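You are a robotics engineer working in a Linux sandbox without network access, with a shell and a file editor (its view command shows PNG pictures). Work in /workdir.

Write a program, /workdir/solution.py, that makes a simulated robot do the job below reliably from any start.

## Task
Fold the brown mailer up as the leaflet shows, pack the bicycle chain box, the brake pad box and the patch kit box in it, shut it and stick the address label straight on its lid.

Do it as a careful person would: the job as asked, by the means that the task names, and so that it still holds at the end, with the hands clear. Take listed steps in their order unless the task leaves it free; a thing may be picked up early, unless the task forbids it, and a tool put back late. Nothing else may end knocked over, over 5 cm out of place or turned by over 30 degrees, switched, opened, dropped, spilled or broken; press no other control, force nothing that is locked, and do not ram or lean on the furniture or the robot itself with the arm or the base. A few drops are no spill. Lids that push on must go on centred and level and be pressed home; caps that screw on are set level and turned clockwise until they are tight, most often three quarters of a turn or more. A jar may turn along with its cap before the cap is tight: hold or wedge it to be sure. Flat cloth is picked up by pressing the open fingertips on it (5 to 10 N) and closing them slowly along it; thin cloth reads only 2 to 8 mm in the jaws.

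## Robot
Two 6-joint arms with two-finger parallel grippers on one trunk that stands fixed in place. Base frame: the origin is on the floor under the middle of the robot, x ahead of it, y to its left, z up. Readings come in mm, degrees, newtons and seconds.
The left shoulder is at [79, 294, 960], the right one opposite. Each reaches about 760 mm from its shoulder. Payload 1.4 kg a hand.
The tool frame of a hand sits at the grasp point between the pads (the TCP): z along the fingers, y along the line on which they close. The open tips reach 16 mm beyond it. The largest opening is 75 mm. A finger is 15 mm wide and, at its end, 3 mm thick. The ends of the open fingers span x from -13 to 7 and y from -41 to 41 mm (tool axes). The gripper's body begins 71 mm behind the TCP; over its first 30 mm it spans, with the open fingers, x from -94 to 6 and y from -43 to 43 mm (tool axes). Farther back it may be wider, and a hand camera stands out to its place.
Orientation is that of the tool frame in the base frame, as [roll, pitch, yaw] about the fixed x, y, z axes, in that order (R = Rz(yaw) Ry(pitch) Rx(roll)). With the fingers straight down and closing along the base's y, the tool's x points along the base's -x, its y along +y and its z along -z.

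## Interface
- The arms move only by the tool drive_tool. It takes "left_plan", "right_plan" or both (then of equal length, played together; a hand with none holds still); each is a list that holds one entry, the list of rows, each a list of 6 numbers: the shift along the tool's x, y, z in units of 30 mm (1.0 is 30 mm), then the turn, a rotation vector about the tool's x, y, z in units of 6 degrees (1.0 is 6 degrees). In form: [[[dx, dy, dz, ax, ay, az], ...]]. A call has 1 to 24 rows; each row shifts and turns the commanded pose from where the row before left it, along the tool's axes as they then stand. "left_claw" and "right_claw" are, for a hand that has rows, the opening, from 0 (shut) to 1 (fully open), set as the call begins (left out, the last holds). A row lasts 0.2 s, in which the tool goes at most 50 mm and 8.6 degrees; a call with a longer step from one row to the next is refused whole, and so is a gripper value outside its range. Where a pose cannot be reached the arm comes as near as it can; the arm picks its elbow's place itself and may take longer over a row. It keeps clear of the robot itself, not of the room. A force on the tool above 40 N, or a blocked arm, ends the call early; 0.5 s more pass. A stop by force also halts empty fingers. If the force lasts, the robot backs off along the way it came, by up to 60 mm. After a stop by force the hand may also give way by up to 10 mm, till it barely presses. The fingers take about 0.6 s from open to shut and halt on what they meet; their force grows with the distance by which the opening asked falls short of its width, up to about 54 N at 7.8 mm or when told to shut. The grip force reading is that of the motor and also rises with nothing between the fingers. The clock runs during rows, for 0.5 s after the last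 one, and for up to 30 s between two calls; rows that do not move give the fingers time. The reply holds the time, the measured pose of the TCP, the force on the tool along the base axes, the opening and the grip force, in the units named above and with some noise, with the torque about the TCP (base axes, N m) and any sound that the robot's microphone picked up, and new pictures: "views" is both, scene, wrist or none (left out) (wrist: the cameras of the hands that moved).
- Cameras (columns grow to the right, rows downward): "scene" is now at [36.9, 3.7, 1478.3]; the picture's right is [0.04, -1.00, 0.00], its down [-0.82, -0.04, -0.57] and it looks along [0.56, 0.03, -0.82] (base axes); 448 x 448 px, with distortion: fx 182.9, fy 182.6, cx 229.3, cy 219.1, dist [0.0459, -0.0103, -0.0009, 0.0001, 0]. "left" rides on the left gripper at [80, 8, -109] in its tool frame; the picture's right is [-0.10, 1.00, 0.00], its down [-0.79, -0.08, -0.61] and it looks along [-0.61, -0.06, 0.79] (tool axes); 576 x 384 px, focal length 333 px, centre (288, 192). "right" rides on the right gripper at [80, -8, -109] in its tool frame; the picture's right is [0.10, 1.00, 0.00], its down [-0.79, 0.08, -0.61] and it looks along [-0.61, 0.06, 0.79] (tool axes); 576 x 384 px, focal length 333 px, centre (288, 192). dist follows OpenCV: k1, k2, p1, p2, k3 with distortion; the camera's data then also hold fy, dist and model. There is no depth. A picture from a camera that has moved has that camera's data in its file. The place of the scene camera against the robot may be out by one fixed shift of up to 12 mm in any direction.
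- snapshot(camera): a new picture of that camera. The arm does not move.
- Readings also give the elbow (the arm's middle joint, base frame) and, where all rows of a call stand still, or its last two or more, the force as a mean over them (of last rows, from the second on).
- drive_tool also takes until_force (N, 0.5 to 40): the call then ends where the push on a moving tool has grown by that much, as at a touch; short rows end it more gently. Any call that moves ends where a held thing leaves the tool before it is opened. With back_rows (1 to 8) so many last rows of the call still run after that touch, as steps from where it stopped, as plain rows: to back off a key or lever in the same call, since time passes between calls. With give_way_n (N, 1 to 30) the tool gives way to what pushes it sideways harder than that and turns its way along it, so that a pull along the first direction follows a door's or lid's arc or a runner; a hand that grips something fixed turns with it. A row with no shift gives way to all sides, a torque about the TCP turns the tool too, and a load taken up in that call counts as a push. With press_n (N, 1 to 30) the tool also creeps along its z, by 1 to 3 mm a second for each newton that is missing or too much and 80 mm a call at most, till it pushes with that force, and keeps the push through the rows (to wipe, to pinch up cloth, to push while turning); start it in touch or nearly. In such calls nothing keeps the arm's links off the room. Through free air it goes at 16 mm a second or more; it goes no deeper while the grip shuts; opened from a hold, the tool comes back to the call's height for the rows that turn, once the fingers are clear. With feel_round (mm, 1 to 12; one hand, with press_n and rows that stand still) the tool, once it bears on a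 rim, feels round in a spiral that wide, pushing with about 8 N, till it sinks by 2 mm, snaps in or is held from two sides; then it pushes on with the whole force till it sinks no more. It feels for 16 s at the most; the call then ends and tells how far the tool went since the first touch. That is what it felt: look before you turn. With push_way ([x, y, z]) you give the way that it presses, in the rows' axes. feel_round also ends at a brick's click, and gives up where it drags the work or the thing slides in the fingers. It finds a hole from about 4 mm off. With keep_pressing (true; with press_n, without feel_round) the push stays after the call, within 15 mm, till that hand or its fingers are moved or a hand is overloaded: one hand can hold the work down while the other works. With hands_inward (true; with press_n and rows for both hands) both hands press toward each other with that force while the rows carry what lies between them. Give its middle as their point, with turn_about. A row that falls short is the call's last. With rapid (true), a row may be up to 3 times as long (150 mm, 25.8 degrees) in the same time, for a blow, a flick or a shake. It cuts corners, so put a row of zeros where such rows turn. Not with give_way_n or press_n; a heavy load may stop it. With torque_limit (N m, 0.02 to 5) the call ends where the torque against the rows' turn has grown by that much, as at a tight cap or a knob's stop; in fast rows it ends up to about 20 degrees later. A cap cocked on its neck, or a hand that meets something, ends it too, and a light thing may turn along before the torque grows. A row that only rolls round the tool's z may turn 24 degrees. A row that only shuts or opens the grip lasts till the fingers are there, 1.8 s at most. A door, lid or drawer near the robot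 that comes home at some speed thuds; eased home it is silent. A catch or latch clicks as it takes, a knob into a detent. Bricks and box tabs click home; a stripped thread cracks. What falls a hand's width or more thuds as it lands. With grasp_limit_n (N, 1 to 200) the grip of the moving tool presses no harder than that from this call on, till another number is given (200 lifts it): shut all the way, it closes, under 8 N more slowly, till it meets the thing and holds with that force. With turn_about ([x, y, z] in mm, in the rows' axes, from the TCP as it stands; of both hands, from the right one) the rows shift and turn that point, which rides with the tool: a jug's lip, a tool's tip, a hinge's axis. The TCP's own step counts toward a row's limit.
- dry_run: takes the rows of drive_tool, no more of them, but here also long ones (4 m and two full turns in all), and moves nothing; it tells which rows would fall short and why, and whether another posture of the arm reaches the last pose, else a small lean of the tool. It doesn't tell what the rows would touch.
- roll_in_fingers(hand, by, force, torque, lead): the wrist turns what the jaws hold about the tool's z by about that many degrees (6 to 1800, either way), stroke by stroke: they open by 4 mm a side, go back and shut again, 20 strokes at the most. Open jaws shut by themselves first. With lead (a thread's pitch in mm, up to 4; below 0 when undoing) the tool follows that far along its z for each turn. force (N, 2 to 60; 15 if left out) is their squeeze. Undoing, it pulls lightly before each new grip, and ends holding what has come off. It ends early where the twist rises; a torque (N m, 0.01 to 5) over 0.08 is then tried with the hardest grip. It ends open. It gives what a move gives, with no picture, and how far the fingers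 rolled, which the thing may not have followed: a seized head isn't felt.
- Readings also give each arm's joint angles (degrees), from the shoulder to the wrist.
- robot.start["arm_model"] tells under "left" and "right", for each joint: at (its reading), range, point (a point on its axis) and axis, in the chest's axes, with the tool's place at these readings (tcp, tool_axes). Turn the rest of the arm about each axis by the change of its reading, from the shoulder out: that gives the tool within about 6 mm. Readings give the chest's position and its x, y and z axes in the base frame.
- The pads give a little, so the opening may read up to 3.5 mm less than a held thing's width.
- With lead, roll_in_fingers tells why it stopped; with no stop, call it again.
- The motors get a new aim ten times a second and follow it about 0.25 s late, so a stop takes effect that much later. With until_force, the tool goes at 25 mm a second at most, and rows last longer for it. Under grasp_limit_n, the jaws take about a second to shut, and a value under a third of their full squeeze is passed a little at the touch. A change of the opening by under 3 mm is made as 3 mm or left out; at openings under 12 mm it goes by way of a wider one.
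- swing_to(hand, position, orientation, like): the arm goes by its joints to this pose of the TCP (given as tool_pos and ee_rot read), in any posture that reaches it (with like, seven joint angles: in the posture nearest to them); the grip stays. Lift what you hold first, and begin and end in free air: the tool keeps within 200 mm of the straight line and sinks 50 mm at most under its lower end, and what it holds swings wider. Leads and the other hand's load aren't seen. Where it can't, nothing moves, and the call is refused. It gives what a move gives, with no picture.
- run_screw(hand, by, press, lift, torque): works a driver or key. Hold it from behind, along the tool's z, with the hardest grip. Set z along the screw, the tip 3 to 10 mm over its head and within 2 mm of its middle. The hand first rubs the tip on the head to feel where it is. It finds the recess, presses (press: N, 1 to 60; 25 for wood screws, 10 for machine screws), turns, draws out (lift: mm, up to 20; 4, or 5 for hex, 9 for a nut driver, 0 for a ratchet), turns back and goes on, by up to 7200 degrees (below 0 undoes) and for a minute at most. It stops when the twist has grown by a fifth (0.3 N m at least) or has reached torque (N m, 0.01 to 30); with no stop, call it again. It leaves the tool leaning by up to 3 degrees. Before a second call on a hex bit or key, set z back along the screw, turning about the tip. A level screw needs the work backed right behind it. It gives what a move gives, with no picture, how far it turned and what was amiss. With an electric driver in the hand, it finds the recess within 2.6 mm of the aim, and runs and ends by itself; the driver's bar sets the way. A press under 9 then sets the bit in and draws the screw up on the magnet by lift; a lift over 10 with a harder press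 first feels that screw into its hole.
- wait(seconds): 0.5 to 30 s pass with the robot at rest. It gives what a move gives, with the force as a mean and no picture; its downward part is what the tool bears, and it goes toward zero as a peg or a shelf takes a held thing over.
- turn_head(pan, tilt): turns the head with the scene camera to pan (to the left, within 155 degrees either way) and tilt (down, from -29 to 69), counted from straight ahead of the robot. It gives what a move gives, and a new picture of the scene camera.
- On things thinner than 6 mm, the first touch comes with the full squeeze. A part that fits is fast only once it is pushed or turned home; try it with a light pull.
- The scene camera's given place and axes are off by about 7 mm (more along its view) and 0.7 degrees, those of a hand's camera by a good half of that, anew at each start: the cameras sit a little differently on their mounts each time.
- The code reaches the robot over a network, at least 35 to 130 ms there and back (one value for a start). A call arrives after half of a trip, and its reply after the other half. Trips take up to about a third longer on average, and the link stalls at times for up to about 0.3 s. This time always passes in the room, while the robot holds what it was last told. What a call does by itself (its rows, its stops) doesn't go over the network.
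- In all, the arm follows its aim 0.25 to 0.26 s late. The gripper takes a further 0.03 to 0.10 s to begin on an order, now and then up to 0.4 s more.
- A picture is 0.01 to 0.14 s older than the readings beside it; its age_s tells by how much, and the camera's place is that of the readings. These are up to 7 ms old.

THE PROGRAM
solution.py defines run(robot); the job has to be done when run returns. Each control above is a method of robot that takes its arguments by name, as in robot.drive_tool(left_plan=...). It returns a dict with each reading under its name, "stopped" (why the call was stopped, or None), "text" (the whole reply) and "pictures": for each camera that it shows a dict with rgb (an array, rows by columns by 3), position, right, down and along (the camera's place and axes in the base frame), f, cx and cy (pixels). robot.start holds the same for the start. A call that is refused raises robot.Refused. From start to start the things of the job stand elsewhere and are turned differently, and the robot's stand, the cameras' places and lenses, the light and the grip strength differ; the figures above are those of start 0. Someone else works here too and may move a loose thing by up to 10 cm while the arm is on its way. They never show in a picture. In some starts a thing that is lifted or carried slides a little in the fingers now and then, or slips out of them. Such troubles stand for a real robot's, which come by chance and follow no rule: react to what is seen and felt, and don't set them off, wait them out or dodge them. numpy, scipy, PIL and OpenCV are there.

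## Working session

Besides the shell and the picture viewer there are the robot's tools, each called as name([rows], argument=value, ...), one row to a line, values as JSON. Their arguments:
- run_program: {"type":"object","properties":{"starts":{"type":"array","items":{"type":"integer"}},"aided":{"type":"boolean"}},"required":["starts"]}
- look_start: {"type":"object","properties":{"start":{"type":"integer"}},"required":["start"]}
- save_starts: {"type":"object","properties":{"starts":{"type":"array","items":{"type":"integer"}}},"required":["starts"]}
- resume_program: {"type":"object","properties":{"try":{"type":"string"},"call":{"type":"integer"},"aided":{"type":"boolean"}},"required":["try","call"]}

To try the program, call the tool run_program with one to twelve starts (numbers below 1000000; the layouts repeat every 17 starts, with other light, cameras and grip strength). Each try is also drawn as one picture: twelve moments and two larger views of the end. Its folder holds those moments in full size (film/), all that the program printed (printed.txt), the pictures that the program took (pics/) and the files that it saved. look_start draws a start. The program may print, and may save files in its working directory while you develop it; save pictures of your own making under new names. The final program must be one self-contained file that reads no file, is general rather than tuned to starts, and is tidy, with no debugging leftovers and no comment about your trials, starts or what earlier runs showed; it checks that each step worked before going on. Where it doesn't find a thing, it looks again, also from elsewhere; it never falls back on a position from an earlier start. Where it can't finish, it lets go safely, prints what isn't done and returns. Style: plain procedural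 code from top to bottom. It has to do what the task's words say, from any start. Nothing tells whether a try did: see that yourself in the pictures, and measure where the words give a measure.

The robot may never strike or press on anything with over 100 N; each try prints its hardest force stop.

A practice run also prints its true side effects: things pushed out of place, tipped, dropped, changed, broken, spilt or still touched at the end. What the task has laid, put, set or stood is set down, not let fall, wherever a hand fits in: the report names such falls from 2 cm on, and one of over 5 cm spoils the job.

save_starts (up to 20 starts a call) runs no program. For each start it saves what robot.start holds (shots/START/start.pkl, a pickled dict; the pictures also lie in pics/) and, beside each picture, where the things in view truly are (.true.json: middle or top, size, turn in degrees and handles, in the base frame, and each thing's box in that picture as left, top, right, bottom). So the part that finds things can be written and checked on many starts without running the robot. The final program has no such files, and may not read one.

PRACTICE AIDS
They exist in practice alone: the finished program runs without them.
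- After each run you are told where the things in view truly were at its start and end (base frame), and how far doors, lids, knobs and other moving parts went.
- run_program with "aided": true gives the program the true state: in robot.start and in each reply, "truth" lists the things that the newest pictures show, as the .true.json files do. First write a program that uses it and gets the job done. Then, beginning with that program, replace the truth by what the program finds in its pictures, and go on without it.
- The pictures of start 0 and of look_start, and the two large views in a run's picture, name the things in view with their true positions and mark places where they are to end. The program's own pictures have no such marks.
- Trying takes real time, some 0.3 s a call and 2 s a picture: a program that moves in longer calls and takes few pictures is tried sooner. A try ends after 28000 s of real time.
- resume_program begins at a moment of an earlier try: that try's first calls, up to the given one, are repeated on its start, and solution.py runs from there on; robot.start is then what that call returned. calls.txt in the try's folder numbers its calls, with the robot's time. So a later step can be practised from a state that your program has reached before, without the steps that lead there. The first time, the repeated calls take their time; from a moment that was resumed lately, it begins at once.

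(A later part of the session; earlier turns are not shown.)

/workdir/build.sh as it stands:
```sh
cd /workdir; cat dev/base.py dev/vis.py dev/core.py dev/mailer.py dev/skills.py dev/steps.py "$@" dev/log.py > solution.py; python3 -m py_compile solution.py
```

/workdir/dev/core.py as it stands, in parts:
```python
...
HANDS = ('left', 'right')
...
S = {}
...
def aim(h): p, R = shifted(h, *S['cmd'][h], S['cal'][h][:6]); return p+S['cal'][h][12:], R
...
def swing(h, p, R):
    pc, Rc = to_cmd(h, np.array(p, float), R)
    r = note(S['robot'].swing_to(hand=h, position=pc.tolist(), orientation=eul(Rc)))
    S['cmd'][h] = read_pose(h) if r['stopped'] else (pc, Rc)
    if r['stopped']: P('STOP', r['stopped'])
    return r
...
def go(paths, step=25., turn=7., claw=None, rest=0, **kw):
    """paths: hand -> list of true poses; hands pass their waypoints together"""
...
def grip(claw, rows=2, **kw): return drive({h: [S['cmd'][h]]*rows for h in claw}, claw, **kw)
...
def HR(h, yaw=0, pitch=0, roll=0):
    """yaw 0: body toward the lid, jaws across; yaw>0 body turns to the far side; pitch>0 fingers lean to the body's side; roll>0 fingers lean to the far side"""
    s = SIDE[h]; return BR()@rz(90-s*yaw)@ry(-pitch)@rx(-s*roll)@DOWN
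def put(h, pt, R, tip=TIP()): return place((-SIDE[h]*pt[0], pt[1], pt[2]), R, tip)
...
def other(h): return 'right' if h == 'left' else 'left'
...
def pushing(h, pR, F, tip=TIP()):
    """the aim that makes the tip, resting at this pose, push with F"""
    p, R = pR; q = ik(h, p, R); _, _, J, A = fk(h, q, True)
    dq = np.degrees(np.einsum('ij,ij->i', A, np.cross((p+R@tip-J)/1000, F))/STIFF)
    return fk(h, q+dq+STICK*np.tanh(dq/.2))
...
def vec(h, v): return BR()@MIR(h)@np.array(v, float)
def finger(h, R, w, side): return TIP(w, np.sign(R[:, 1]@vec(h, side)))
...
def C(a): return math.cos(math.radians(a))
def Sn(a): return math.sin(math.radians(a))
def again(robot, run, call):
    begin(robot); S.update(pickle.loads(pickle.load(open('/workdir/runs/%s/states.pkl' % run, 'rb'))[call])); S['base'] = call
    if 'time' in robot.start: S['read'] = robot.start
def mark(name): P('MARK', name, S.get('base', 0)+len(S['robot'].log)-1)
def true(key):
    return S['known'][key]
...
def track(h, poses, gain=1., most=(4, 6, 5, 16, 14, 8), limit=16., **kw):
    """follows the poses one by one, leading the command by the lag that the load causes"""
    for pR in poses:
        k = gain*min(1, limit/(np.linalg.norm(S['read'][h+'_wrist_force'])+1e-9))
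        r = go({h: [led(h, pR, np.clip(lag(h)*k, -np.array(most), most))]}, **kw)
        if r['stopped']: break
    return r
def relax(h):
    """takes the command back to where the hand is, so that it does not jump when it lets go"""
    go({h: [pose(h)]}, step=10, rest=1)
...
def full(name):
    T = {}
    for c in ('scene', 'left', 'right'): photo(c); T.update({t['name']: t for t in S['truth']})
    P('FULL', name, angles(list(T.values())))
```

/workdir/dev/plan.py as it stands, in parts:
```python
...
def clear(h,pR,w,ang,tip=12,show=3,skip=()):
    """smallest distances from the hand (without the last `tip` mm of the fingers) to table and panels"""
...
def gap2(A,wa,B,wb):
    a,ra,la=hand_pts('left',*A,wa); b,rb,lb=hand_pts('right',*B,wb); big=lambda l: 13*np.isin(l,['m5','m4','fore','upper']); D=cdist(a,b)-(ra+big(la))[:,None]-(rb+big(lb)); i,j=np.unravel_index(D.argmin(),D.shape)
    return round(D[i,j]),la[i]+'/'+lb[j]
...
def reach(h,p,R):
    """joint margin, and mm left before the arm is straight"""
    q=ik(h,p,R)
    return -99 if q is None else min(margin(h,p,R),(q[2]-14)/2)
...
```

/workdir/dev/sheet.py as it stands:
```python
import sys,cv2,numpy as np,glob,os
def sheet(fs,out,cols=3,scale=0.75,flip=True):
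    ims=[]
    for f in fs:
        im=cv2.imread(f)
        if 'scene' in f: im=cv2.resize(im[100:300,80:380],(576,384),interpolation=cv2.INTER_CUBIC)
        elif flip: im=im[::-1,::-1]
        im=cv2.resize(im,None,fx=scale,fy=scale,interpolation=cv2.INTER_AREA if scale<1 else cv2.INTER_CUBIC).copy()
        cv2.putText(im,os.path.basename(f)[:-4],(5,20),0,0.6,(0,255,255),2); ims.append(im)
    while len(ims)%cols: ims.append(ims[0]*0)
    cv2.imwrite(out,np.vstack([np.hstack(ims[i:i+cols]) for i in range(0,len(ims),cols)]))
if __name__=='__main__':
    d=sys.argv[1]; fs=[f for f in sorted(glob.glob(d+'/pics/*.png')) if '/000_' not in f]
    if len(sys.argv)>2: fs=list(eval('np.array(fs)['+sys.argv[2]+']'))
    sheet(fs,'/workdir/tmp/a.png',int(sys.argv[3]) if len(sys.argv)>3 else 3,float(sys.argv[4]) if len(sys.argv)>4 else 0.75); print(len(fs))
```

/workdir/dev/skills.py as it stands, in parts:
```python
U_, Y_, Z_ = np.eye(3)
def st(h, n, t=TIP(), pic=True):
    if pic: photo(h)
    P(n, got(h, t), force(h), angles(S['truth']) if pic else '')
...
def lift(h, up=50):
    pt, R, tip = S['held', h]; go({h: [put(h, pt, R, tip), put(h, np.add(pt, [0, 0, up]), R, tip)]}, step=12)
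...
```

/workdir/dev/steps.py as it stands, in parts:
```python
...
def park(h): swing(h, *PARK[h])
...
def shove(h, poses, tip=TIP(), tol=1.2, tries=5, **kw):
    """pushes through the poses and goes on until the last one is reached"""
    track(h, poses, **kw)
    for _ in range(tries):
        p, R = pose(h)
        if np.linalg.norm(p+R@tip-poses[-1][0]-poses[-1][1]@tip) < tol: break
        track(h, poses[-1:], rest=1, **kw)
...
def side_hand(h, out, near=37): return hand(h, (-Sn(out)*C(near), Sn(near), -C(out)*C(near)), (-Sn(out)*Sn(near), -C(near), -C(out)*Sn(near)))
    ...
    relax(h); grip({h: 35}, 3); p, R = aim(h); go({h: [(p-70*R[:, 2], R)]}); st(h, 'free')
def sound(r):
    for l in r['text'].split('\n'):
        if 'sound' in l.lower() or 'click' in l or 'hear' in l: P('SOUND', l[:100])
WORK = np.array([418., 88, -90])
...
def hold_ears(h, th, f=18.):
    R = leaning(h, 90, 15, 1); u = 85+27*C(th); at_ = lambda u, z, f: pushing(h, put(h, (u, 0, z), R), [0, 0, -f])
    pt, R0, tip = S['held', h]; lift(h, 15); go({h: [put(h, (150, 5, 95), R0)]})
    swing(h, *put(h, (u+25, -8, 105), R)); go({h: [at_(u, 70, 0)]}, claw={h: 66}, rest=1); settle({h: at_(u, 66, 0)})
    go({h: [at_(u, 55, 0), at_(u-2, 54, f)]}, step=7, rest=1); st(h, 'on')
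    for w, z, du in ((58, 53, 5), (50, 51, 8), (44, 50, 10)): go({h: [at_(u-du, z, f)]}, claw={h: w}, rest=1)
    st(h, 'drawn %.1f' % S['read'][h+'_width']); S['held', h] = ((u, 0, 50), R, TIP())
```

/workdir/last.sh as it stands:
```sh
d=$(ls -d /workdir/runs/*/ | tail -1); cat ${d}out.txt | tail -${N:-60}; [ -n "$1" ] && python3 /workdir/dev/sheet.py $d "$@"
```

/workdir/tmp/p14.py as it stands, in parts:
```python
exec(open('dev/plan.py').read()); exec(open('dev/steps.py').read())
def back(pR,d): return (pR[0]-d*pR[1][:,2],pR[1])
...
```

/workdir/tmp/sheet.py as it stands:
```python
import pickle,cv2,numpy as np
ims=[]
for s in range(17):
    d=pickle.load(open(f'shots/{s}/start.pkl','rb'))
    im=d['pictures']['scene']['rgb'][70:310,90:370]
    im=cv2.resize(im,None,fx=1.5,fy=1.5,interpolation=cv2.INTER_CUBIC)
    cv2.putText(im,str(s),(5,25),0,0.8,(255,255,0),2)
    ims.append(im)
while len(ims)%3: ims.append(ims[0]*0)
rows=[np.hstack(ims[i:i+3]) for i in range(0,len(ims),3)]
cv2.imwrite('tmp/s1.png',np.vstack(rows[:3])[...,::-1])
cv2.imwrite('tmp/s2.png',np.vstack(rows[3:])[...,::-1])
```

View /workdir/tmp/a.png

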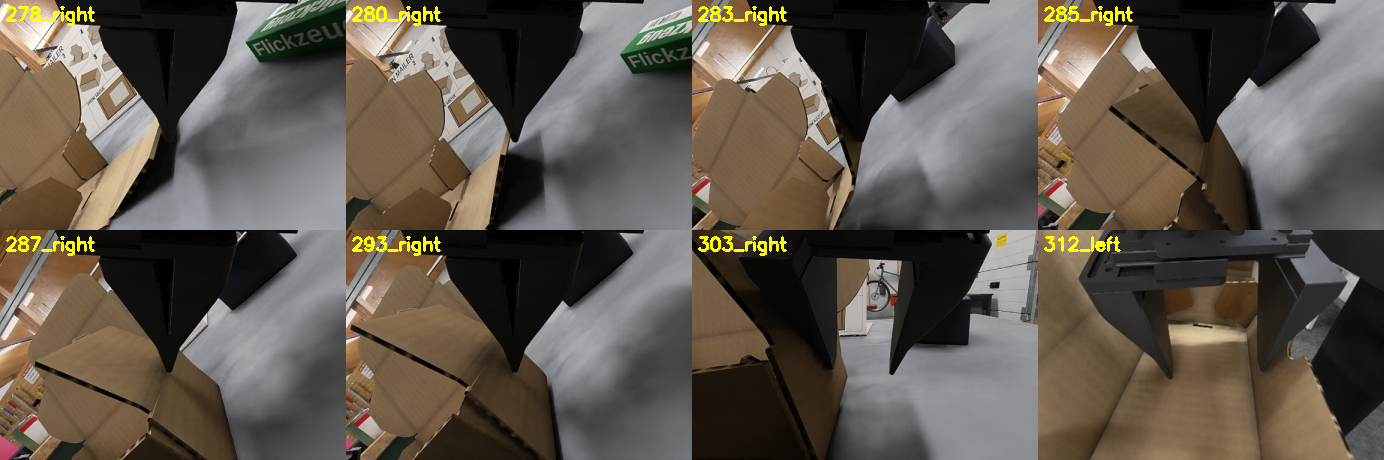

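```bash
cd /workdir; for r in 035 036 037 038 039 040; do echo == $r; grep -v "^MARK\|^box" runs/${r}_start12/out.txt | sed 's/lbe=-\?[0-9]* \|lfe=-\?[0-9]* \|liw=1 \|lwt=1 \|rbe=[0-9]* \|rfe=[0-9]* //g' | cut -c1-110 | tail -n 14 | head -n 11; done 2>/dev/null | head -70; grep "^   " runs/045_start12/out.txt
```

```text
== 035
top [62.2 25.1 23.1] [-1.4  1.6 -0.3] bw=72 rfe=-1 B[425  95 752] -89 t0
free [147.5  22.   55.9] [ 0.1  0.8 -0.8] B[425  95 752] -89 t0
Traceback (most recent call last):
  File "solution.py", line 530, in run
    try: main(L)
         ~~~~^^^
  File "solution.py", line 511, in main
    ear('right','bw',true('bw')); ear('right','fw',true('fw')); look('right'); park('right'); mark('ears')
                                                   ~~~~^^^^^^
  File "solution.py", line 319, in true
    return [t['now'] for t in S['truth'] if 'now' in t and ''.join(w[0] for w in t['name'].split()[2:]) == key
== 036
caught [150.2  16.7  22.8] [-0.8  0.5  1.5] B[425  95 752] -89 t0
side up [92.9  0.6 45.3] [-0.3 -0.9  0.4] B[425  95 752] -89 t0
roll 50 20 [92.9 -2.1 38.8] [-0.6  0.4  1.2] B[425  95 752] -89 t0
roll 50 40 [89.8  0.6 41.4] [ 0.5 -0.   0.5] B[425  95 752] -89 t0
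roll 48 60 [91.8 -0.4 41. ] [0.2 0.1 3. ] B[425  95 752] -89 t0
roll 36 58 [90.3 -1.  40.3] [-0.4  0.4  0.6] fw=78 B[425  95 752] -89 t0
roll 24 55 [88.9  3.4 47.2] [ 1.7 -1.5  1.8] fw=78 B[425  95 752] -89 t0
roll 12 52 [92.5 -1.  38. ] [-1.2  0.2  0.7] fw=78 B[425  95 752] -89 t0
roll 4 46 [90.3  0.3 33.6] [-0.8  0.7  0. ] fw=78 B[425  95 752] -89 t0
roll 0 36 [91.2  0.2 25.4] [-4.2  2.8 -1.2] fw=78 B[425  95 752] -89 t0
roll 0 24 [89.  -1.2 20. ] [ 1.1 -0.8  0.3] fw=78 B[425  95 751] -89 t0
== 037
top [193.7  14.1  28.5] [-6.7 -1.  -0.5] riw=14 row=2 rwt=14 B[425  95 751] -89 t0
out [216.5  19.8  30.4] [ 1.4 -0.6 -0.2] riw=1 B[425  95 752] -89 t0
under [188.8  16.2  13.8] [-1.8  0.9 -0.9] riw=1 B[425  95 752] -89 t0
side up [93.9 -0.2 46. ] [-1.6  2.9 -2.6] riw=1 B[425  95 752] -89 t0
== 038
   -1 54 [-7.6  1.6 -3.1]
   8 54 [-5.8  0.8  0.7]
   13 54 [-6.9  0.7  0.8]
   18 54 [-6.3 -0.   0.1]
   24 55 [-8.2  2.3 -0.9]
   29 55 [-6.7  1.1 -1.2]
   34 55 [-6.  -0.6 -0.7]
   40 55 [-6.3 -0.9 -1.4]
top [154.5 -18.   42. ] [-0.2  1.  -0.4] riw=42 rwt=4 B[429  95 752] -88 t0
out [232.2 -17.5  58.9] [ 0.5 -0.8  1.7] riw=31 row=-1 rwt=2 B[429  95 752] -88 t0
under [188.4  -0.5  14.3] [-0.8  1.6 -1.2] riw=36 rwt=3 B[429  95 752] -88 t0
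== 039
   -1 54 [-7.2  1.9 -2.8]
   6 54 [-5.7 -0.   1. ]
   15 54 [-6.6  1.4  1.4]
   23 55 [-7.5  0.6 -0.8]
   30 55 [-7.4  1.  -0.4]
   38 55 [-7.3 -1.  -2.5]
   43 54 [-6.7  1.2 -2.4]
   50 55 [-8.4  4.5 -4. ]
top [182.  -23.1  42. ] [-8.4  4.5 -4. ] riw=31 rwt=19 B[425  95 751] -89 t0
out [234.8 -17.6  59.1] [ 0.8 -2.   0.4] riw=14 rwt=7 B[425  95 752] -89 t0
under [201.6  -0.5   4.7] [-6.3  1.9 -1.5] riw=13 rwt=5 B[425  95 752] -89 t0
== 040
raise [96.5  0.7 43.7] [-2.4  1.  -0.9] riw=14 row=84 rwt=7 B[425  95 752] -89 t0
side up [92.4  0.6 43.4] [-2.7  1.2 -1.5] riw=14 row=89 rwt=7 B[425  95 752] -89 t0
roll 50 20 [101.2   0.3  33. ] [-4.9  0.3 -0.2] low=2 riw=14 row=94 rwt=7 B[425  95 755] -89 t2
roll 50 40 [111.1  -2.2  23.7] [-6.  -2.7  3.9] low=3 riw=14 row=98 rwt=7 B[425  95 756] -89 t3
roll 48 60 [76.5  2.  56.8] [-5.3  0.7 -0.8] low=3 riw=19 row=103 rwt=11 B[425  95 756] -89 t3
roll 36 58 [77.   2.1 50.2] [-2.9  0.1 -0.5] riw=26 row=106 rwt=16 B[425  95 752] -89 t0
roll 24 55 [78.5  1.6 50.3] [-2.4  1.1 -1.1] riw=33 row=105 rwt=26 B[425  95 751] -89 t0
roll 12 52 [80.5  2.  46.5] [-0.9  0.9 -6.1] riw=38 row=103 rwt=43 B[425  95 751] -89 t0
roll 4 46 [84.   3.1 41. ] [ 0.4  1.1 -5.8] riw=41 row=103 rwt=59 B[425  95 751] -89 t0
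roll 0 36 [82.9  4.  44.3] [ -4.8   7.1 -12.9] riw=64 row=103 rwt=42 B[425  95 751] -89 t0
roll 0 24 [82.6  4.6 44.6] [ -2.9  10.  -24.4] riw=100 row=102 rwt=12 B[425  95 751] -89 t0
   -1 53 [-6.   1.7 -4.1]
   5 53 [-5.1 -1.2  1. ]
   14 54 [-7.8  1.4 -0.4]
   22 54 [-6.5  0.2 -0.2]
   31 55 [-7.2  0.7 -1.3]
   39 54 [-6.5 -1.2 -1.3]
   48 54 [-8.5  3.5 -3.8]
```

```bash
cd /workdir; python3 - <<'E'
s=open('dev/steps.py').read()
a=s.index('RAISE = '); b=s.index('def sound')
s=s[:a]+'''def ray(a): return np.array([C(a), 0, Sn(a)])
def wedge(t1, psi, s, r=38.):
    """where the outer and the inner fingertip touch the double wall"""
    A = np.array([88.4, 0, 1.5])
    return A+r*ray(t1)+3.2*ray(t1-90), A+55.2*ray(t1)+6.7*ray(t1+psi/2)+s*ray(t1+psi)+3.2*ray(t1+psi-90)
def side_bend(h, top=116):
    R = side_hand(h, 42, 28); low = lambda u, z, w: put(h, (u, -8, z), R, finger(h, R, w, U_))
    def at_(psi, f): return pushing(h, put(h, wedge(0, psi, 37)[1]-3.2*ray(psi-90)-8*Y_, side_hand(h, 90-psi, 28)), [0, 0, -f])
    go({h: [low(222, 45, 36)]}, claw={h: 36}); go({h: [low(216, 7, 36), low(195, 7, 36)]}, step=10, rest=1); st(h, 'under', finger(h, R, 36, U_))
    go({h: [low(189, 16, 36), low(180, 26, 36)]}, step=6); go({h: [low(178, 29, 14)]}, claw={h: 14}, rest=1); go({h: [at_(48, 0)]}, claw={h: 0}, rest=4); st(h, 'pinch %.1f' % S['read'][h+'_width'])
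    go({h: [at_(x, 4) for x in np.linspace(48, top, 7)]}, turn=6, rest=1); st(h, 'bent'); S['robot'].wait(seconds=2)
    go({h: [at_(x, 0) for x in np.linspace(top, 64, 4)]}, rest=1); relax(h); grip({h: 25}, 3); p, R = aim(h); go({h: [(p-55*R[:, 2], R)]}); st(h, 'free')
def roll_pose(h, t1, psi, s):
    O, I = wedge(t1, psi, s); O[2] = min(O[2], I[2]); d = I-O
    out = math.degrees(math.atan2(d[2], -d[0])); w = np.linalg.norm(d)-3.4; R = side_hand(h, out)
    return put(h, O, R, finger(h, R, w, U_)), w
def side_up(h):
    def at_(t1, psi, out, w=0, s=27): R = side_hand(h, out, 30 if t1 < 30 else 37); return put(h, wedge(t1, psi, s)[1], R, finger(h, R, w, -U_))
    p, R = at_(0, 42, 46); swing(h, p-45*R[:, 2], R); grip({h: 0}); go({h: [(p, R)]}, step=12)
    for part in (((0, 60), (8, 66), (18, 70)), ((28, 72), (38, 74), (48, 76))): go({h: [at_(t1, psi, 46) for t1, psi in part]}, step=6); st(h, 'raise')
    track(h, [at_(58, 77, 42), at_(66, 78, 36), at_(66, 78, 34)], limit=6, step=6); st(h, 'raised')
    for w in (17, 34, 50): go({h: [at_(66, 78, 34, w)]}, claw={h: w}, rest=1)
    go({h: [at_(66, 78, 60, 50)]}); st(h, 'open')
ROLL = ((68, 80, 28), (78, 86, 30), (87, 95, 32), (88, 108, 33), (88, 120, 34), (88, 135, 37), (89, 150, 40), (90, 162, 42), (90, 171, 44), (90, 178, 45))
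def roll_in(h, prop=None):
    for t1, psi, s in ROLL:
        pR, w = roll_pose(h, t1, psi, s); r = track(h, [pR], claw={h: w}, rest=1, limit=9)
        if r['stopped']: track(h, [pR], claw={h: w}, rest=1, limit=9)
        st(h, 'roll %d' % psi, finger(h, pR[1], S['read'][h+'_width'], U_))
        if psi == 120 and prop: mark('wedge'); prop(); mark('propped')
    grip({h: 6}, 5); st(h, 'squeeze %.1f' % S['read'][h+'_width']); full('squeezed'); mark('squeezed')
    relax(h); grip({h: 35}, 3); p, R = aim(h); go({h: [(p-70*R[:, 2], R)]}); st(h, 'free')
'''+s[b:]
open('dev/steps.py','w').write(s)
E
cat > tmp/p15.py <<'E'
exec(open('dev/plan.py').read()); exec(open('dev/steps.py').read())
S['box']=WORK.copy()
for h in HANDS:
  k=h[0]; A=lambda t1,psi: {'fw':82,'bw':78,k+'be':82,k+'fe':82,k+'ow':t1,k+'wt':psi/2,k+'iw':psi/2}; H=put(other(h),(114,12,3),HR(other(h),-30,0,38))
  G=lambda pR,w: (gap2(pR,w,H,0) if h=='left' else gap2(H,0,pR,w))[0]
  for psi in (48,90,116):
    pR=put(h, wedge(0, psi, 37)[1]-3.2*ray(psi-90)-8*Y_, side_hand(h, 90-psi, 28)); print(h,'bend',psi,round(reach(h,*pR)),round(reach(h,pR[0]-55*pR[1][:,2],pR[1])),G(pR,3),clear(h,pR,3,A(0,psi),show=2,skip=(k+'iw',)))
  R=side_hand(h,42,28); pR=put(h,(195,-8,7),R,finger(h,R,36,U_)); print(' under',round(reach(h,*pR)),clear(h,pR,36,A(0,18),trim=0,show=3))
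  for t1,psi,s in ROLL[:4]:
    pR,w=roll_pose(h,t1,psi,s); print(' roll',t1,psi,round(w),round(reach(h,*pR)),G(pR,w),clear(h,pR,w,A(t1,psi),show=2),pR[0])
E
python3 tmp/p15.py | sed 's/np.str_//g'
cat > dev/e30.py <<'E'
def main(robot):
    again(robot,'045_start12',233)
    side_bend('right'); mark('bent')
    side_up('right'); mark('sideup')
    roll_in('right',lambda: hold_ears('left',81)); full('rolled'); mark('rolled')
    lift('left',40); park('left'); park('right'); full('end'); mark('end')
E
sh build.sh dev/e30.py
```

```text
left bend 48 43 41 280 table/f+ 32 lwt/f+ 43
left bend 90 44 43 231 llw/f- 29 lwt/f- 43
left bend 116 53 52 132 lfe/f- 12 fw/f- 22Traceback (most recent call last):
  File "/workdir/tmp/p15.py", line 8, in <module>
    R=side_hand(h,42,28); pR=put(h,(195,-8,7),R,finger(h,R,36,U_)); print(' under',round(reach(h,*pR)),clear(h,pR,36,A(0,18),trim=0,show=3))
                                                                                                       ~~~~~^^^^^^^^^^^^^^^^^^^^^^^^^^^^^^^
TypeError: clear() got an unexpected keyword argument 'trim'
```

```bash
cd /workdir; sed -i 's/trim=0/tip=0/' tmp/p15.py; python3 tmp/p15.py | sed 's/np.str_//g'
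```

```text
left bend 48 43 41 280 table/f+ 32 lwt/f+ 43
left bend 90 44 43 231 llw/f- 29 lwt/f- 43
left bend 116 53 52 132 lfe/f- 12 fw/f- 22
 under 44 liw/f+ 0 table/f+ 4 lwt/f- 30
 roll 68 80 43 29 202 liw/f- 5 low/f+ 6 [408.4 194.7 811.8]
 roll 78 86 43 29 185 low/f+ 5 liw/f- 7 [408.4 181.5 813.8]
 roll 87 95 43 31 169 low/f+ 4 lfe/f+ 4 [408.4 168.8 812.2]
 roll 88 108 40 34 165 lfe/f+ 1 low/f+ 2 [408.4 165.2 809. ]
right bend 48 38 32 280 table/f- 32 rwt/f- 43
right bend 90 47 48 230 rlw/f+ 29 rwt/f+ 43
right bend 116 32 26 112 rfe/f+ 12 fw/f+ 22
 under 38 riw/f- 0 table/f- 4 rwt/f+ 30
 roll 68 80 43 19 202 riw/f+ 5 row/f- 6 [408.4 -18.7 811.8]
 roll 78 86 43 39 185 row/f- 3 riw/f+ 7 [408.4  -5.5 813.8]
 roll 87 95 43 49 169 row/f- 4 rfe/f- 4 [408.4   7.2 812.2]
 roll 88 108 40 52 165 rfe/f- 1 row/f- 2 [408.4  10.8 809. ]
```

resume_program(try="045_start12", call=233, aided=true)

```text
start 12: the program ran to its end; ended at 403 s after 82 calls; force stops 0; side effects: none; picture: runs/047_start12/film.png
truly, at the start (base frame, mm): brown mailer middle [404.0, 88.0, 751.0], turned -74.0 degrees; bicycle chain box middle [394.0, 456.0, 760.0], turned -21.0 degrees; brown mailer inside top [408.0, 89.0, 753.0], turned -74.0 degrees; brake pad box middle [646.0, 288.0, 759.0], turned -110.0 degrees; patch kit box middle [405.0, -228.0, 760.0], turned 27.0 degrees; address label middle [615.0, -127.0, 826.0], turned -114.0 degrees; brown mailer left wall top middle [363.0, 229.0, 751.0], turned to -0.0 degrees (shut 90.0, open 0.0); brown mailer left inner wall middle [355.0, 258.0, 751.0], turned to -0.0 degrees (shut 90.0, open 0.0); brown mailer left outer wall middle [372.0, 199.0, 751.0], turned to -0.0 degrees (shut 90.0, open 0.0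); brown mailer left front ear middle [302.0, 169.0, 751.0], turned to -0.0 degrees (shut 90.0, open 0.0); brown mailer right front ear middle [361.0, -35.0, 751.0], turned to -0.0 degrees (shut 90.0, open 0.0); brown mailer left back ear middle [447.0, 211.0, 751.0], turned to 0.0 degrees (shut 90.0, open 0.0); brown mailer front wall middle [331.0, 67.0, 751.0], turned to 0.0 degrees (shut 90.0, open 0.0); brown mailer right outer wall middle [436.0, -24.0, 751.0], turned to -0.0 degrees (shut 90.0, open 0.0); brown mailer right wall top middle [445.0, -53.0, 751.0], turned to -0.0 degrees (shut 90.0, open 0.0); brown mailer right inner wall middle [453.0, -82.0, 751.0], turned to -0.0 degrees (shut 90.0, open 0.0)
truly, at the end (base frame, mm): brown mailer middle [416.0, 83.0, 751.0], turned -88.0 degrees; bicycle chain box middle [394.0, 456.0, 760.0], turned -21.0 degrees; brown mailer inside top [420.0, 83.0, 753.0], turned -88.0 degrees; brake pad box middle [646.0, 288.0, 759.0], turned -110.0 degrees; patch kit box middle [405.0, -228.0, 760.0], turned 27.0 degrees; address label middle [615.0, -127.0, 825.0], turned -114.0 degrees; brown mailer left front ear middle [384.0, 172.0, 778.0], turned to 75.2 degrees (shut 90.0, open 0.0); brown mailer left inner wall middle [410.0, 259.0, 752.0], turned to -0.0 degrees (shut 90.0, open 0.0); brown mailer left wall top middle [411.0, 229.0, 752.0], turned to 0.3 degrees (shut 90.0, open 0.0); brown mailer left lid wing middle [476.0, 181.0, 853.0], turned to -1.4 degrees (shut 90.0, open 0.0); brown mailer left outer wall middle [412.0, 199.0, 752.0], turned to 0.0 degrees (shut 90.0, open 0.0); brown mailer left back ear middle [445.0, 172.0, 780.0], turned to 81.4 degrees (shut 90.0, open 0.0); brown mailer front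 wall middle [366.0, 81.0, 779.0], turned to 88.1 degrees (shut 90.0, open 0.0); brown mailer tuck flap middle [489.0, 85.0, 924.0], turned to -0.0 degrees (shut 90.0, open 0.0); brown mailer right inner wall middle [422.0, -83.0, 774.0], turned to 48.2 degrees (shut 90.0, open 0.0); brown mailer lid middle [479.0, 85.0, 853.0], turned to -1.3 degrees (shut 90.0, open 0.0)
truly, parts that move: brown mailer left wall top turns from 90 (shut) to 0 (open) degrees: -0 at the start, -0 to 0.3 on the way, 0.3 at the end; brown mailer left inner wall turns from 90 (shut) to 0 (open) degrees: -0 at the start, -0 to -0 on the way, -0 at the end; brown mailer left outer wall turns from 90 (shut) to 0 (open) degrees: -0 at the start, -0 to 2.2 on the way, 0 at the end; brown mailer left front ear turns from 90 (shut) to 0 (open) degrees: -0 at the start, -0 to 81.7 on the way, 75.2 at the end; brown mailer right front ear turns from 90 (shut) to 0 (open) degrees: -0 at the start, -0 to 78.8 on the way, 76.3 at the end; brown mailer left back ear turns from 90 (shut) to 0 (open) degrees: 0 at the start, 0 to 81.9 on the way, 81.4 at the end; brown mailer front wall turns from 90 (shut) to 0 (open) degrees: 0 at the start, 0 to 92.9 on the way, 88.1 at the end; brown mailer right outer wall turns from 90 (shut) to 0 (open) degrees: -0 at the start, -0.5 to 9.7 on the way, 0.1 at the end
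```

```bash
cd /workdir; N=80 sh last.sh | cut -c1-150 | sed 's/lbe=82 lfe=81//'
```

```text
under [195.5  -9.9   6.1] [0.4 0.2 0.1]  rfe=79 riw=12 rwt=6 B[410  85 752] -92 t0
pinch 2.1 [172.3  -9.7  31.8] [-0.7  0.8 -0.9]  rbe=83 rfe=79 riw=25 row=7 rwt=16 B[410  84 751] -92 t0
bent [134.2 -12.1  32. ] [-2.1  1.7 -1.1]  rbe=83 rfe=79 riw=99 rwt=17 B[410  84 751] -92 t0
free [183.4 -32.5  80.8] [ 0.8 -0.7  0.9]  rfe=79 riw=53 rwt=7 B[410  84 752] -92 t0
MARK bent 248
raise [154.5  -2.5  43. ] [-1.1 -0.3  1.4]  rbe=83 rfe=79 riw=70 row=5 rwt=10 B[410  84 755] -92 t2
raise [120.   -0.4  65.5] [-1.   0.3  0.1]  rbe=83 rfe=79 riw=100 row=10 rwt=15 B[410  84 755] -92 t2
raised [91.5 -0.8 74.9] [-1.1  0.6  0.7]  rbe=83 rfe=79 riw=56 B[410  84 752] -92 t0
open [101.1   2.2  55.9] [ 0.2  1.  -2.5]  rbe=83 rfe=79 riw=49 rwt=5 B[410  84 752] -92 t0
MARK sideup 264
roll 80 [108.3  -0.1  34.7] [ 0.4 -0.3 -0.2]  rbe=83 rfe=79 riw=49 rwt=5 B[410  84 752] -92 t0
roll 86 [99.6 -3.1 34.1] [ 0.5 -0.5  0.2]  rbe=83 rfe=79 riw=48 rwt=5 B[410  84 752] -92 t0
roll 95 [94.3 -0.3 38.4] [-0.4 -0.6  1. ]  rbe=83 rfe=79 riw=48 rwt=5 B[410  84 752] -92 t0
roll 108 [90.8  1.6 45.5] [-1.3 -1.2 -0.9]  rbe=83 rfe=79 rwt=5 B[410  84 752] -92 t0
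roll 120 [92.4 -0.4 39.8] [-0.9  0.2 -0.2] fw=81  rbe=83 rfe=79 rwt=5 B[410  84 752] -92 t0
MARK wedge 274
on [90.8  3.2 53.7] [ -1.4   2.8 -17.2] fw=88 lbe=81 lfe=81 rbe=83 rfe=78 rwt=5 B[410  84 752] -92 t0
drawn 43.0 [90.  -1.1 49.6] [ -1.1   0.1 -17.4] lbe=82 lfe=82 rbe=83 rfe=78 rwt=5 B[410  84 752] -92 t0
MARK propped 287
roll 135 [91.5  0.6 37.5] [-4.1  1.7  0.7] lbe=81 lfe=82 rbe=83 rfe=76 rwt=5 B[410  84 752] -92 t0
roll 150 [89.7  2.1 36.1] [-1.   3.5 -5.5] fw=93 lbe=81 lfe=81 rbe=85 rfe=76 B[410  84 751] -92 t0
roll 162 [85.   0.2 33.4] [ -0.6   4.  -11.3] fw=93 lbe=81 lfe=81 rbe=91 rfe=76 B[410  84 751] -92 t0
roll 171 [72.5 11.  31.3] [  0.1   4.4 -10.8] bw=93 fw=93 lbe=80 lfe=74 rbe=109 rfe=76 B[416  83 751] -88 t0
roll 178 [69.5 11.7 30.5] [  2.6   4.2 -14.4] bw=93 fw=93 lbe=80 lfe=74 rbe=114 rfe=76 B[416  83 751] -88 t0
squeeze 5.6 [62.8 11.9 30.9] [  1.    4.5 -12.6] bw=93 fw=93 lbe=80 lfe=74 rbe=116 rfe=76 B[416  83 751] -88 t0
FULL squeezed bw=93 fw=93 lbe=80 lfe=74 rbe=116 rfe=76 B[416  83 751] -88 t0
MARK squeezed 302
free [ 65.6 -32.3  84.4] [ 1.7 -0.3  2.6] fw=93 lbe=80 lfe=74 rbe=99 rfe=76 B[416  83 752] -88 t0
FULL rolled bw=93 fw=93 lbe=80 lfe=74 rbe=99 rfe=76 B[416  83 752] -88 t0
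MARK rolled 309
FULL end fw=88 lbe=81 lfe=75 riw=48 rwt=5 B[416  83 751] -88 t0
MARK end 315
```

```bash
cd /workdir
python3 - <<'E'
s=open('dev/steps.py').read()
a=s.index('def side_bend'); b=s.index('def roll_in')
s=s[:a]+'''def side_bend(h):
    R = side_hand(h, 42, 30); low = lambda u, z, w: put(h, (u, -8, z), R, finger(h, R, w, U_))
    def at_(t1, psi, f): return pushing(h, put(h, wedge(t1, psi, 37)[1]-3.2*ray(t1+psi-90)-8*Y_, side_hand(h, 90-t1-psi, 30+t1/9)), vec(h, -f*ray(t1)))
    go({h: [low(222, 45, 36)]}, claw={h: 36}); go({h: [low(216, 7, 36), low(195, 7, 36)]}, step=10, rest=1)
    go({h: [low(189, 16, 36), low(180, 26, 36)]}, step=6); go({h: [low(178, 29, 14)]}, claw={h: 14}, rest=1); go({h: [at_(5, 43, 0)]}, claw={h: 0}, rest=4); st(h, 'pinch %.1f' % S['read'][h+'_width'])
    go({h: [at_(*x) for x in ((15, 48, 3), (26, 58, 5), (37, 72, 6), (46, 88, 6))]}, turn=6, rest=1); st(h, 'bent'); S['robot'].wait(seconds=2)
    go({h: [at_(37, 66, 2), at_(28, 46, 0)]}, rest=1); relax(h); grip({h: 25}, 3); p, R = aim(h); go({h: [(p-50*R[:, 2], R)]}); st(h, 'free')
def roll_pose(h, t1, psi, s):
    O, I = wedge(t1, psi, s); O[2] = min(O[2], I[2]); d = I-O
    out = math.degrees(math.atan2(d[2], -d[0])); w = np.linalg.norm(d)-3.4; R = side_hand(h, out)
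    return put(h, O, R, finger(h, R, w, U_)), w
def side_up(h):
    arc = lambda r, a: put(h, np.array([88.4, 0, 1.5])+r*ray(a), side_hand(h, 48))
    def at_(t1, psi, out, w=0, s=27): R = side_hand(h, out); return put(h, wedge(t1, psi, s)[1], R, finger(h, R, w, -U_))
    swing(h, *arc(125, 28)); grip({h: 0}); go({h: [arc(85, 8), arc(62, 9)]}, step=12)
    go({h: [arc(*x) for x in ((56, 16), (54, 30), (52, 45), (49, 60))]}, step=7); st(h, 'raise')
    shove(h, [arc(47, 70), arc(45, 80)], tol=2, tries=2, limit=8); st(h, 'raised')
    go({h: [arc(60, 82), at_(82, 55, 42, s=12), at_(82, 58, 34)]}, step=7); st(h, 'over')
    for w in (17, 34, 50): go({h: [at_(82, 60, 34, w)]}, claw={h: w}, rest=1)
    go({h: [at_(82, 62, 52, 50)]}); st(h, 'open')
ROLL = ((84, 66, 28), (86, 80, 29), (87, 95, 31), (88, 108, 33), (88, 120, 34), (88, 135, 37), (89, 150, 40), (90, 162, 42), (90, 171, 44), (90, 178, 45))
'''+s[b:]
s=s.replace("        if psi == 120 and prop:","        if psi == 120 and true(h[0]+'iw')+true(h[0]+'wt') < 90: raise RuntimeError('no wedge')\n        if psi == 120 and prop:")
open('dev/steps.py','w').write(s)
E
cat > tmp/p15.py <<'E'
exec(open('dev/plan.py').read()); exec(open('dev/steps.py').read())
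S['box']=WORK.copy()
for h in HANDS:
  k=h[0]; A=lambda t1,psi: {'fw':82,'bw':82,k+'be':82,k+'fe':82,k+'ow':t1,k+'wt':psi/2,k+'iw':psi/2}; H=put(other(h),(114,12,3),HR(other(h),-30,0,38))
  G=lambda pR,w: (gap2(pR,w,H,0) if h=='left' else gap2(H,0,pR,w))[0]
  for t1,psi in ((37,72),(46,88)):
    pR=put(h, wedge(t1, psi, 37)[1]-3.2*ray(t1+psi-90)-8*Y_, side_hand(h, 90-t1-psi, 30+t1/9)); print(h,'bend',psi,round(reach(h,*pR)),G(pR,3),clear(h,pR,3,A(t1,psi),show=2,skip=(k+'iw',)))
  pR=put(h, np.array([88.4, 0, 1.5])+125*ray(28), side_hand(h, 48)); print(round(reach(h,*pR)))
E
python3 tmp/p15.py | sed 's/np.str_//g'; sh build.sh dev/e30.py
```

```text
left bend 72 48 165 tf/f- 32 l/f- 34
left bend 88 34 59 lfe/f- 21 l/f- 29
37
right bend 72 38 140 tf/f+ 32 l/f+ 34
right bend 88 7 42 rfe/f+ 21 l/f+ 29
29
```

```bash
cd /workdir; ls; ls dev; wc dev/*.py | tail -50; cat dev/e30.py
```

```text
__pycache__
build.sh
dev
last.sh
pics
runs
shots
solution.py
start0
tmp
base.py
core.py
e1.py
e10.py
e11.py
e12.py
e13.py
e14.py
e15.py
e16.py
e17.py
e18.py
e19.py
e2.py
e20.py
e21.py
e22.py
e23.py
e24.py
e25.py
e26.py
e27.py
e28.py
e29.py
e3.py
e30.py
e4.py
e5.py
e6.py
e7.py
e8.py
e9.py
kin.py
log.py
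mailer.py
plan.py
sheet.py
skills.py
steps.py
vis.py
   48   340  2889 dev/base.py
  225  1768 13537 dev/core.py
   29    75  1773 dev/e1.py
   19    68  1166 dev/e10.py
   32    77  2069 dev/e11.py
   33   113  2170 dev/e12.py
   20    56  1053 dev/e13.py
   21    70  1341 dev/e14.py
   16    52  1120 dev/e15.py
   19    58   972 dev/e16.py
   19    67  1384 dev/e17.py
    7    28   454 dev/e18.py
   18    73  1479 dev/e19.py
   22    56  1123 dev/e2.py
   17    74  1286 dev/e20.py
   21    81  1769 dev/e21.py
    8    33   812 dev/e22.py
    8    18   332 dev/e23.py
    5     9   162 dev/e24.py
    6    15   311 dev/e25.py
    5    12   210 dev/e26.py
    3     6   105 dev/e27.py
    8    29   501 dev/e28.py
   14    43   772 dev/e29.py
   19    68  1324 dev/e3.py
    6    16   283 dev/e30.py
   35   107  1967 dev/e4.py
   27    86  1642 dev/e5.py
   15    35  1073 dev/e6.py
   30    88  1746 dev/e7.py
   38   100  2338 dev/e8.py
   28    61  1718 dev/e9.py
   18    50   831 dev/kin.py
   22   112   965 dev/log.py
   23   248  1926 dev/mailer.py
   98   445  5813 dev/plan.py
   15    61   944 dev/sheet.py
   63   583  4151 dev/skills.py
  143  1506 10687 dev/steps.py
   79   622  5600 dev/vis.py
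 1282  7409 81798 total
def main(robot):
    again(robot,'045_start12',233)
    side_bend('right'); mark('bent')
    side_up('right'); mark('sideup')
    roll_in('right',lambda: hold_ears('left',81)); full('rolled'); mark('rolled')
    lift('left',40); park('left'); park('right'); full('end'); mark('end')
```

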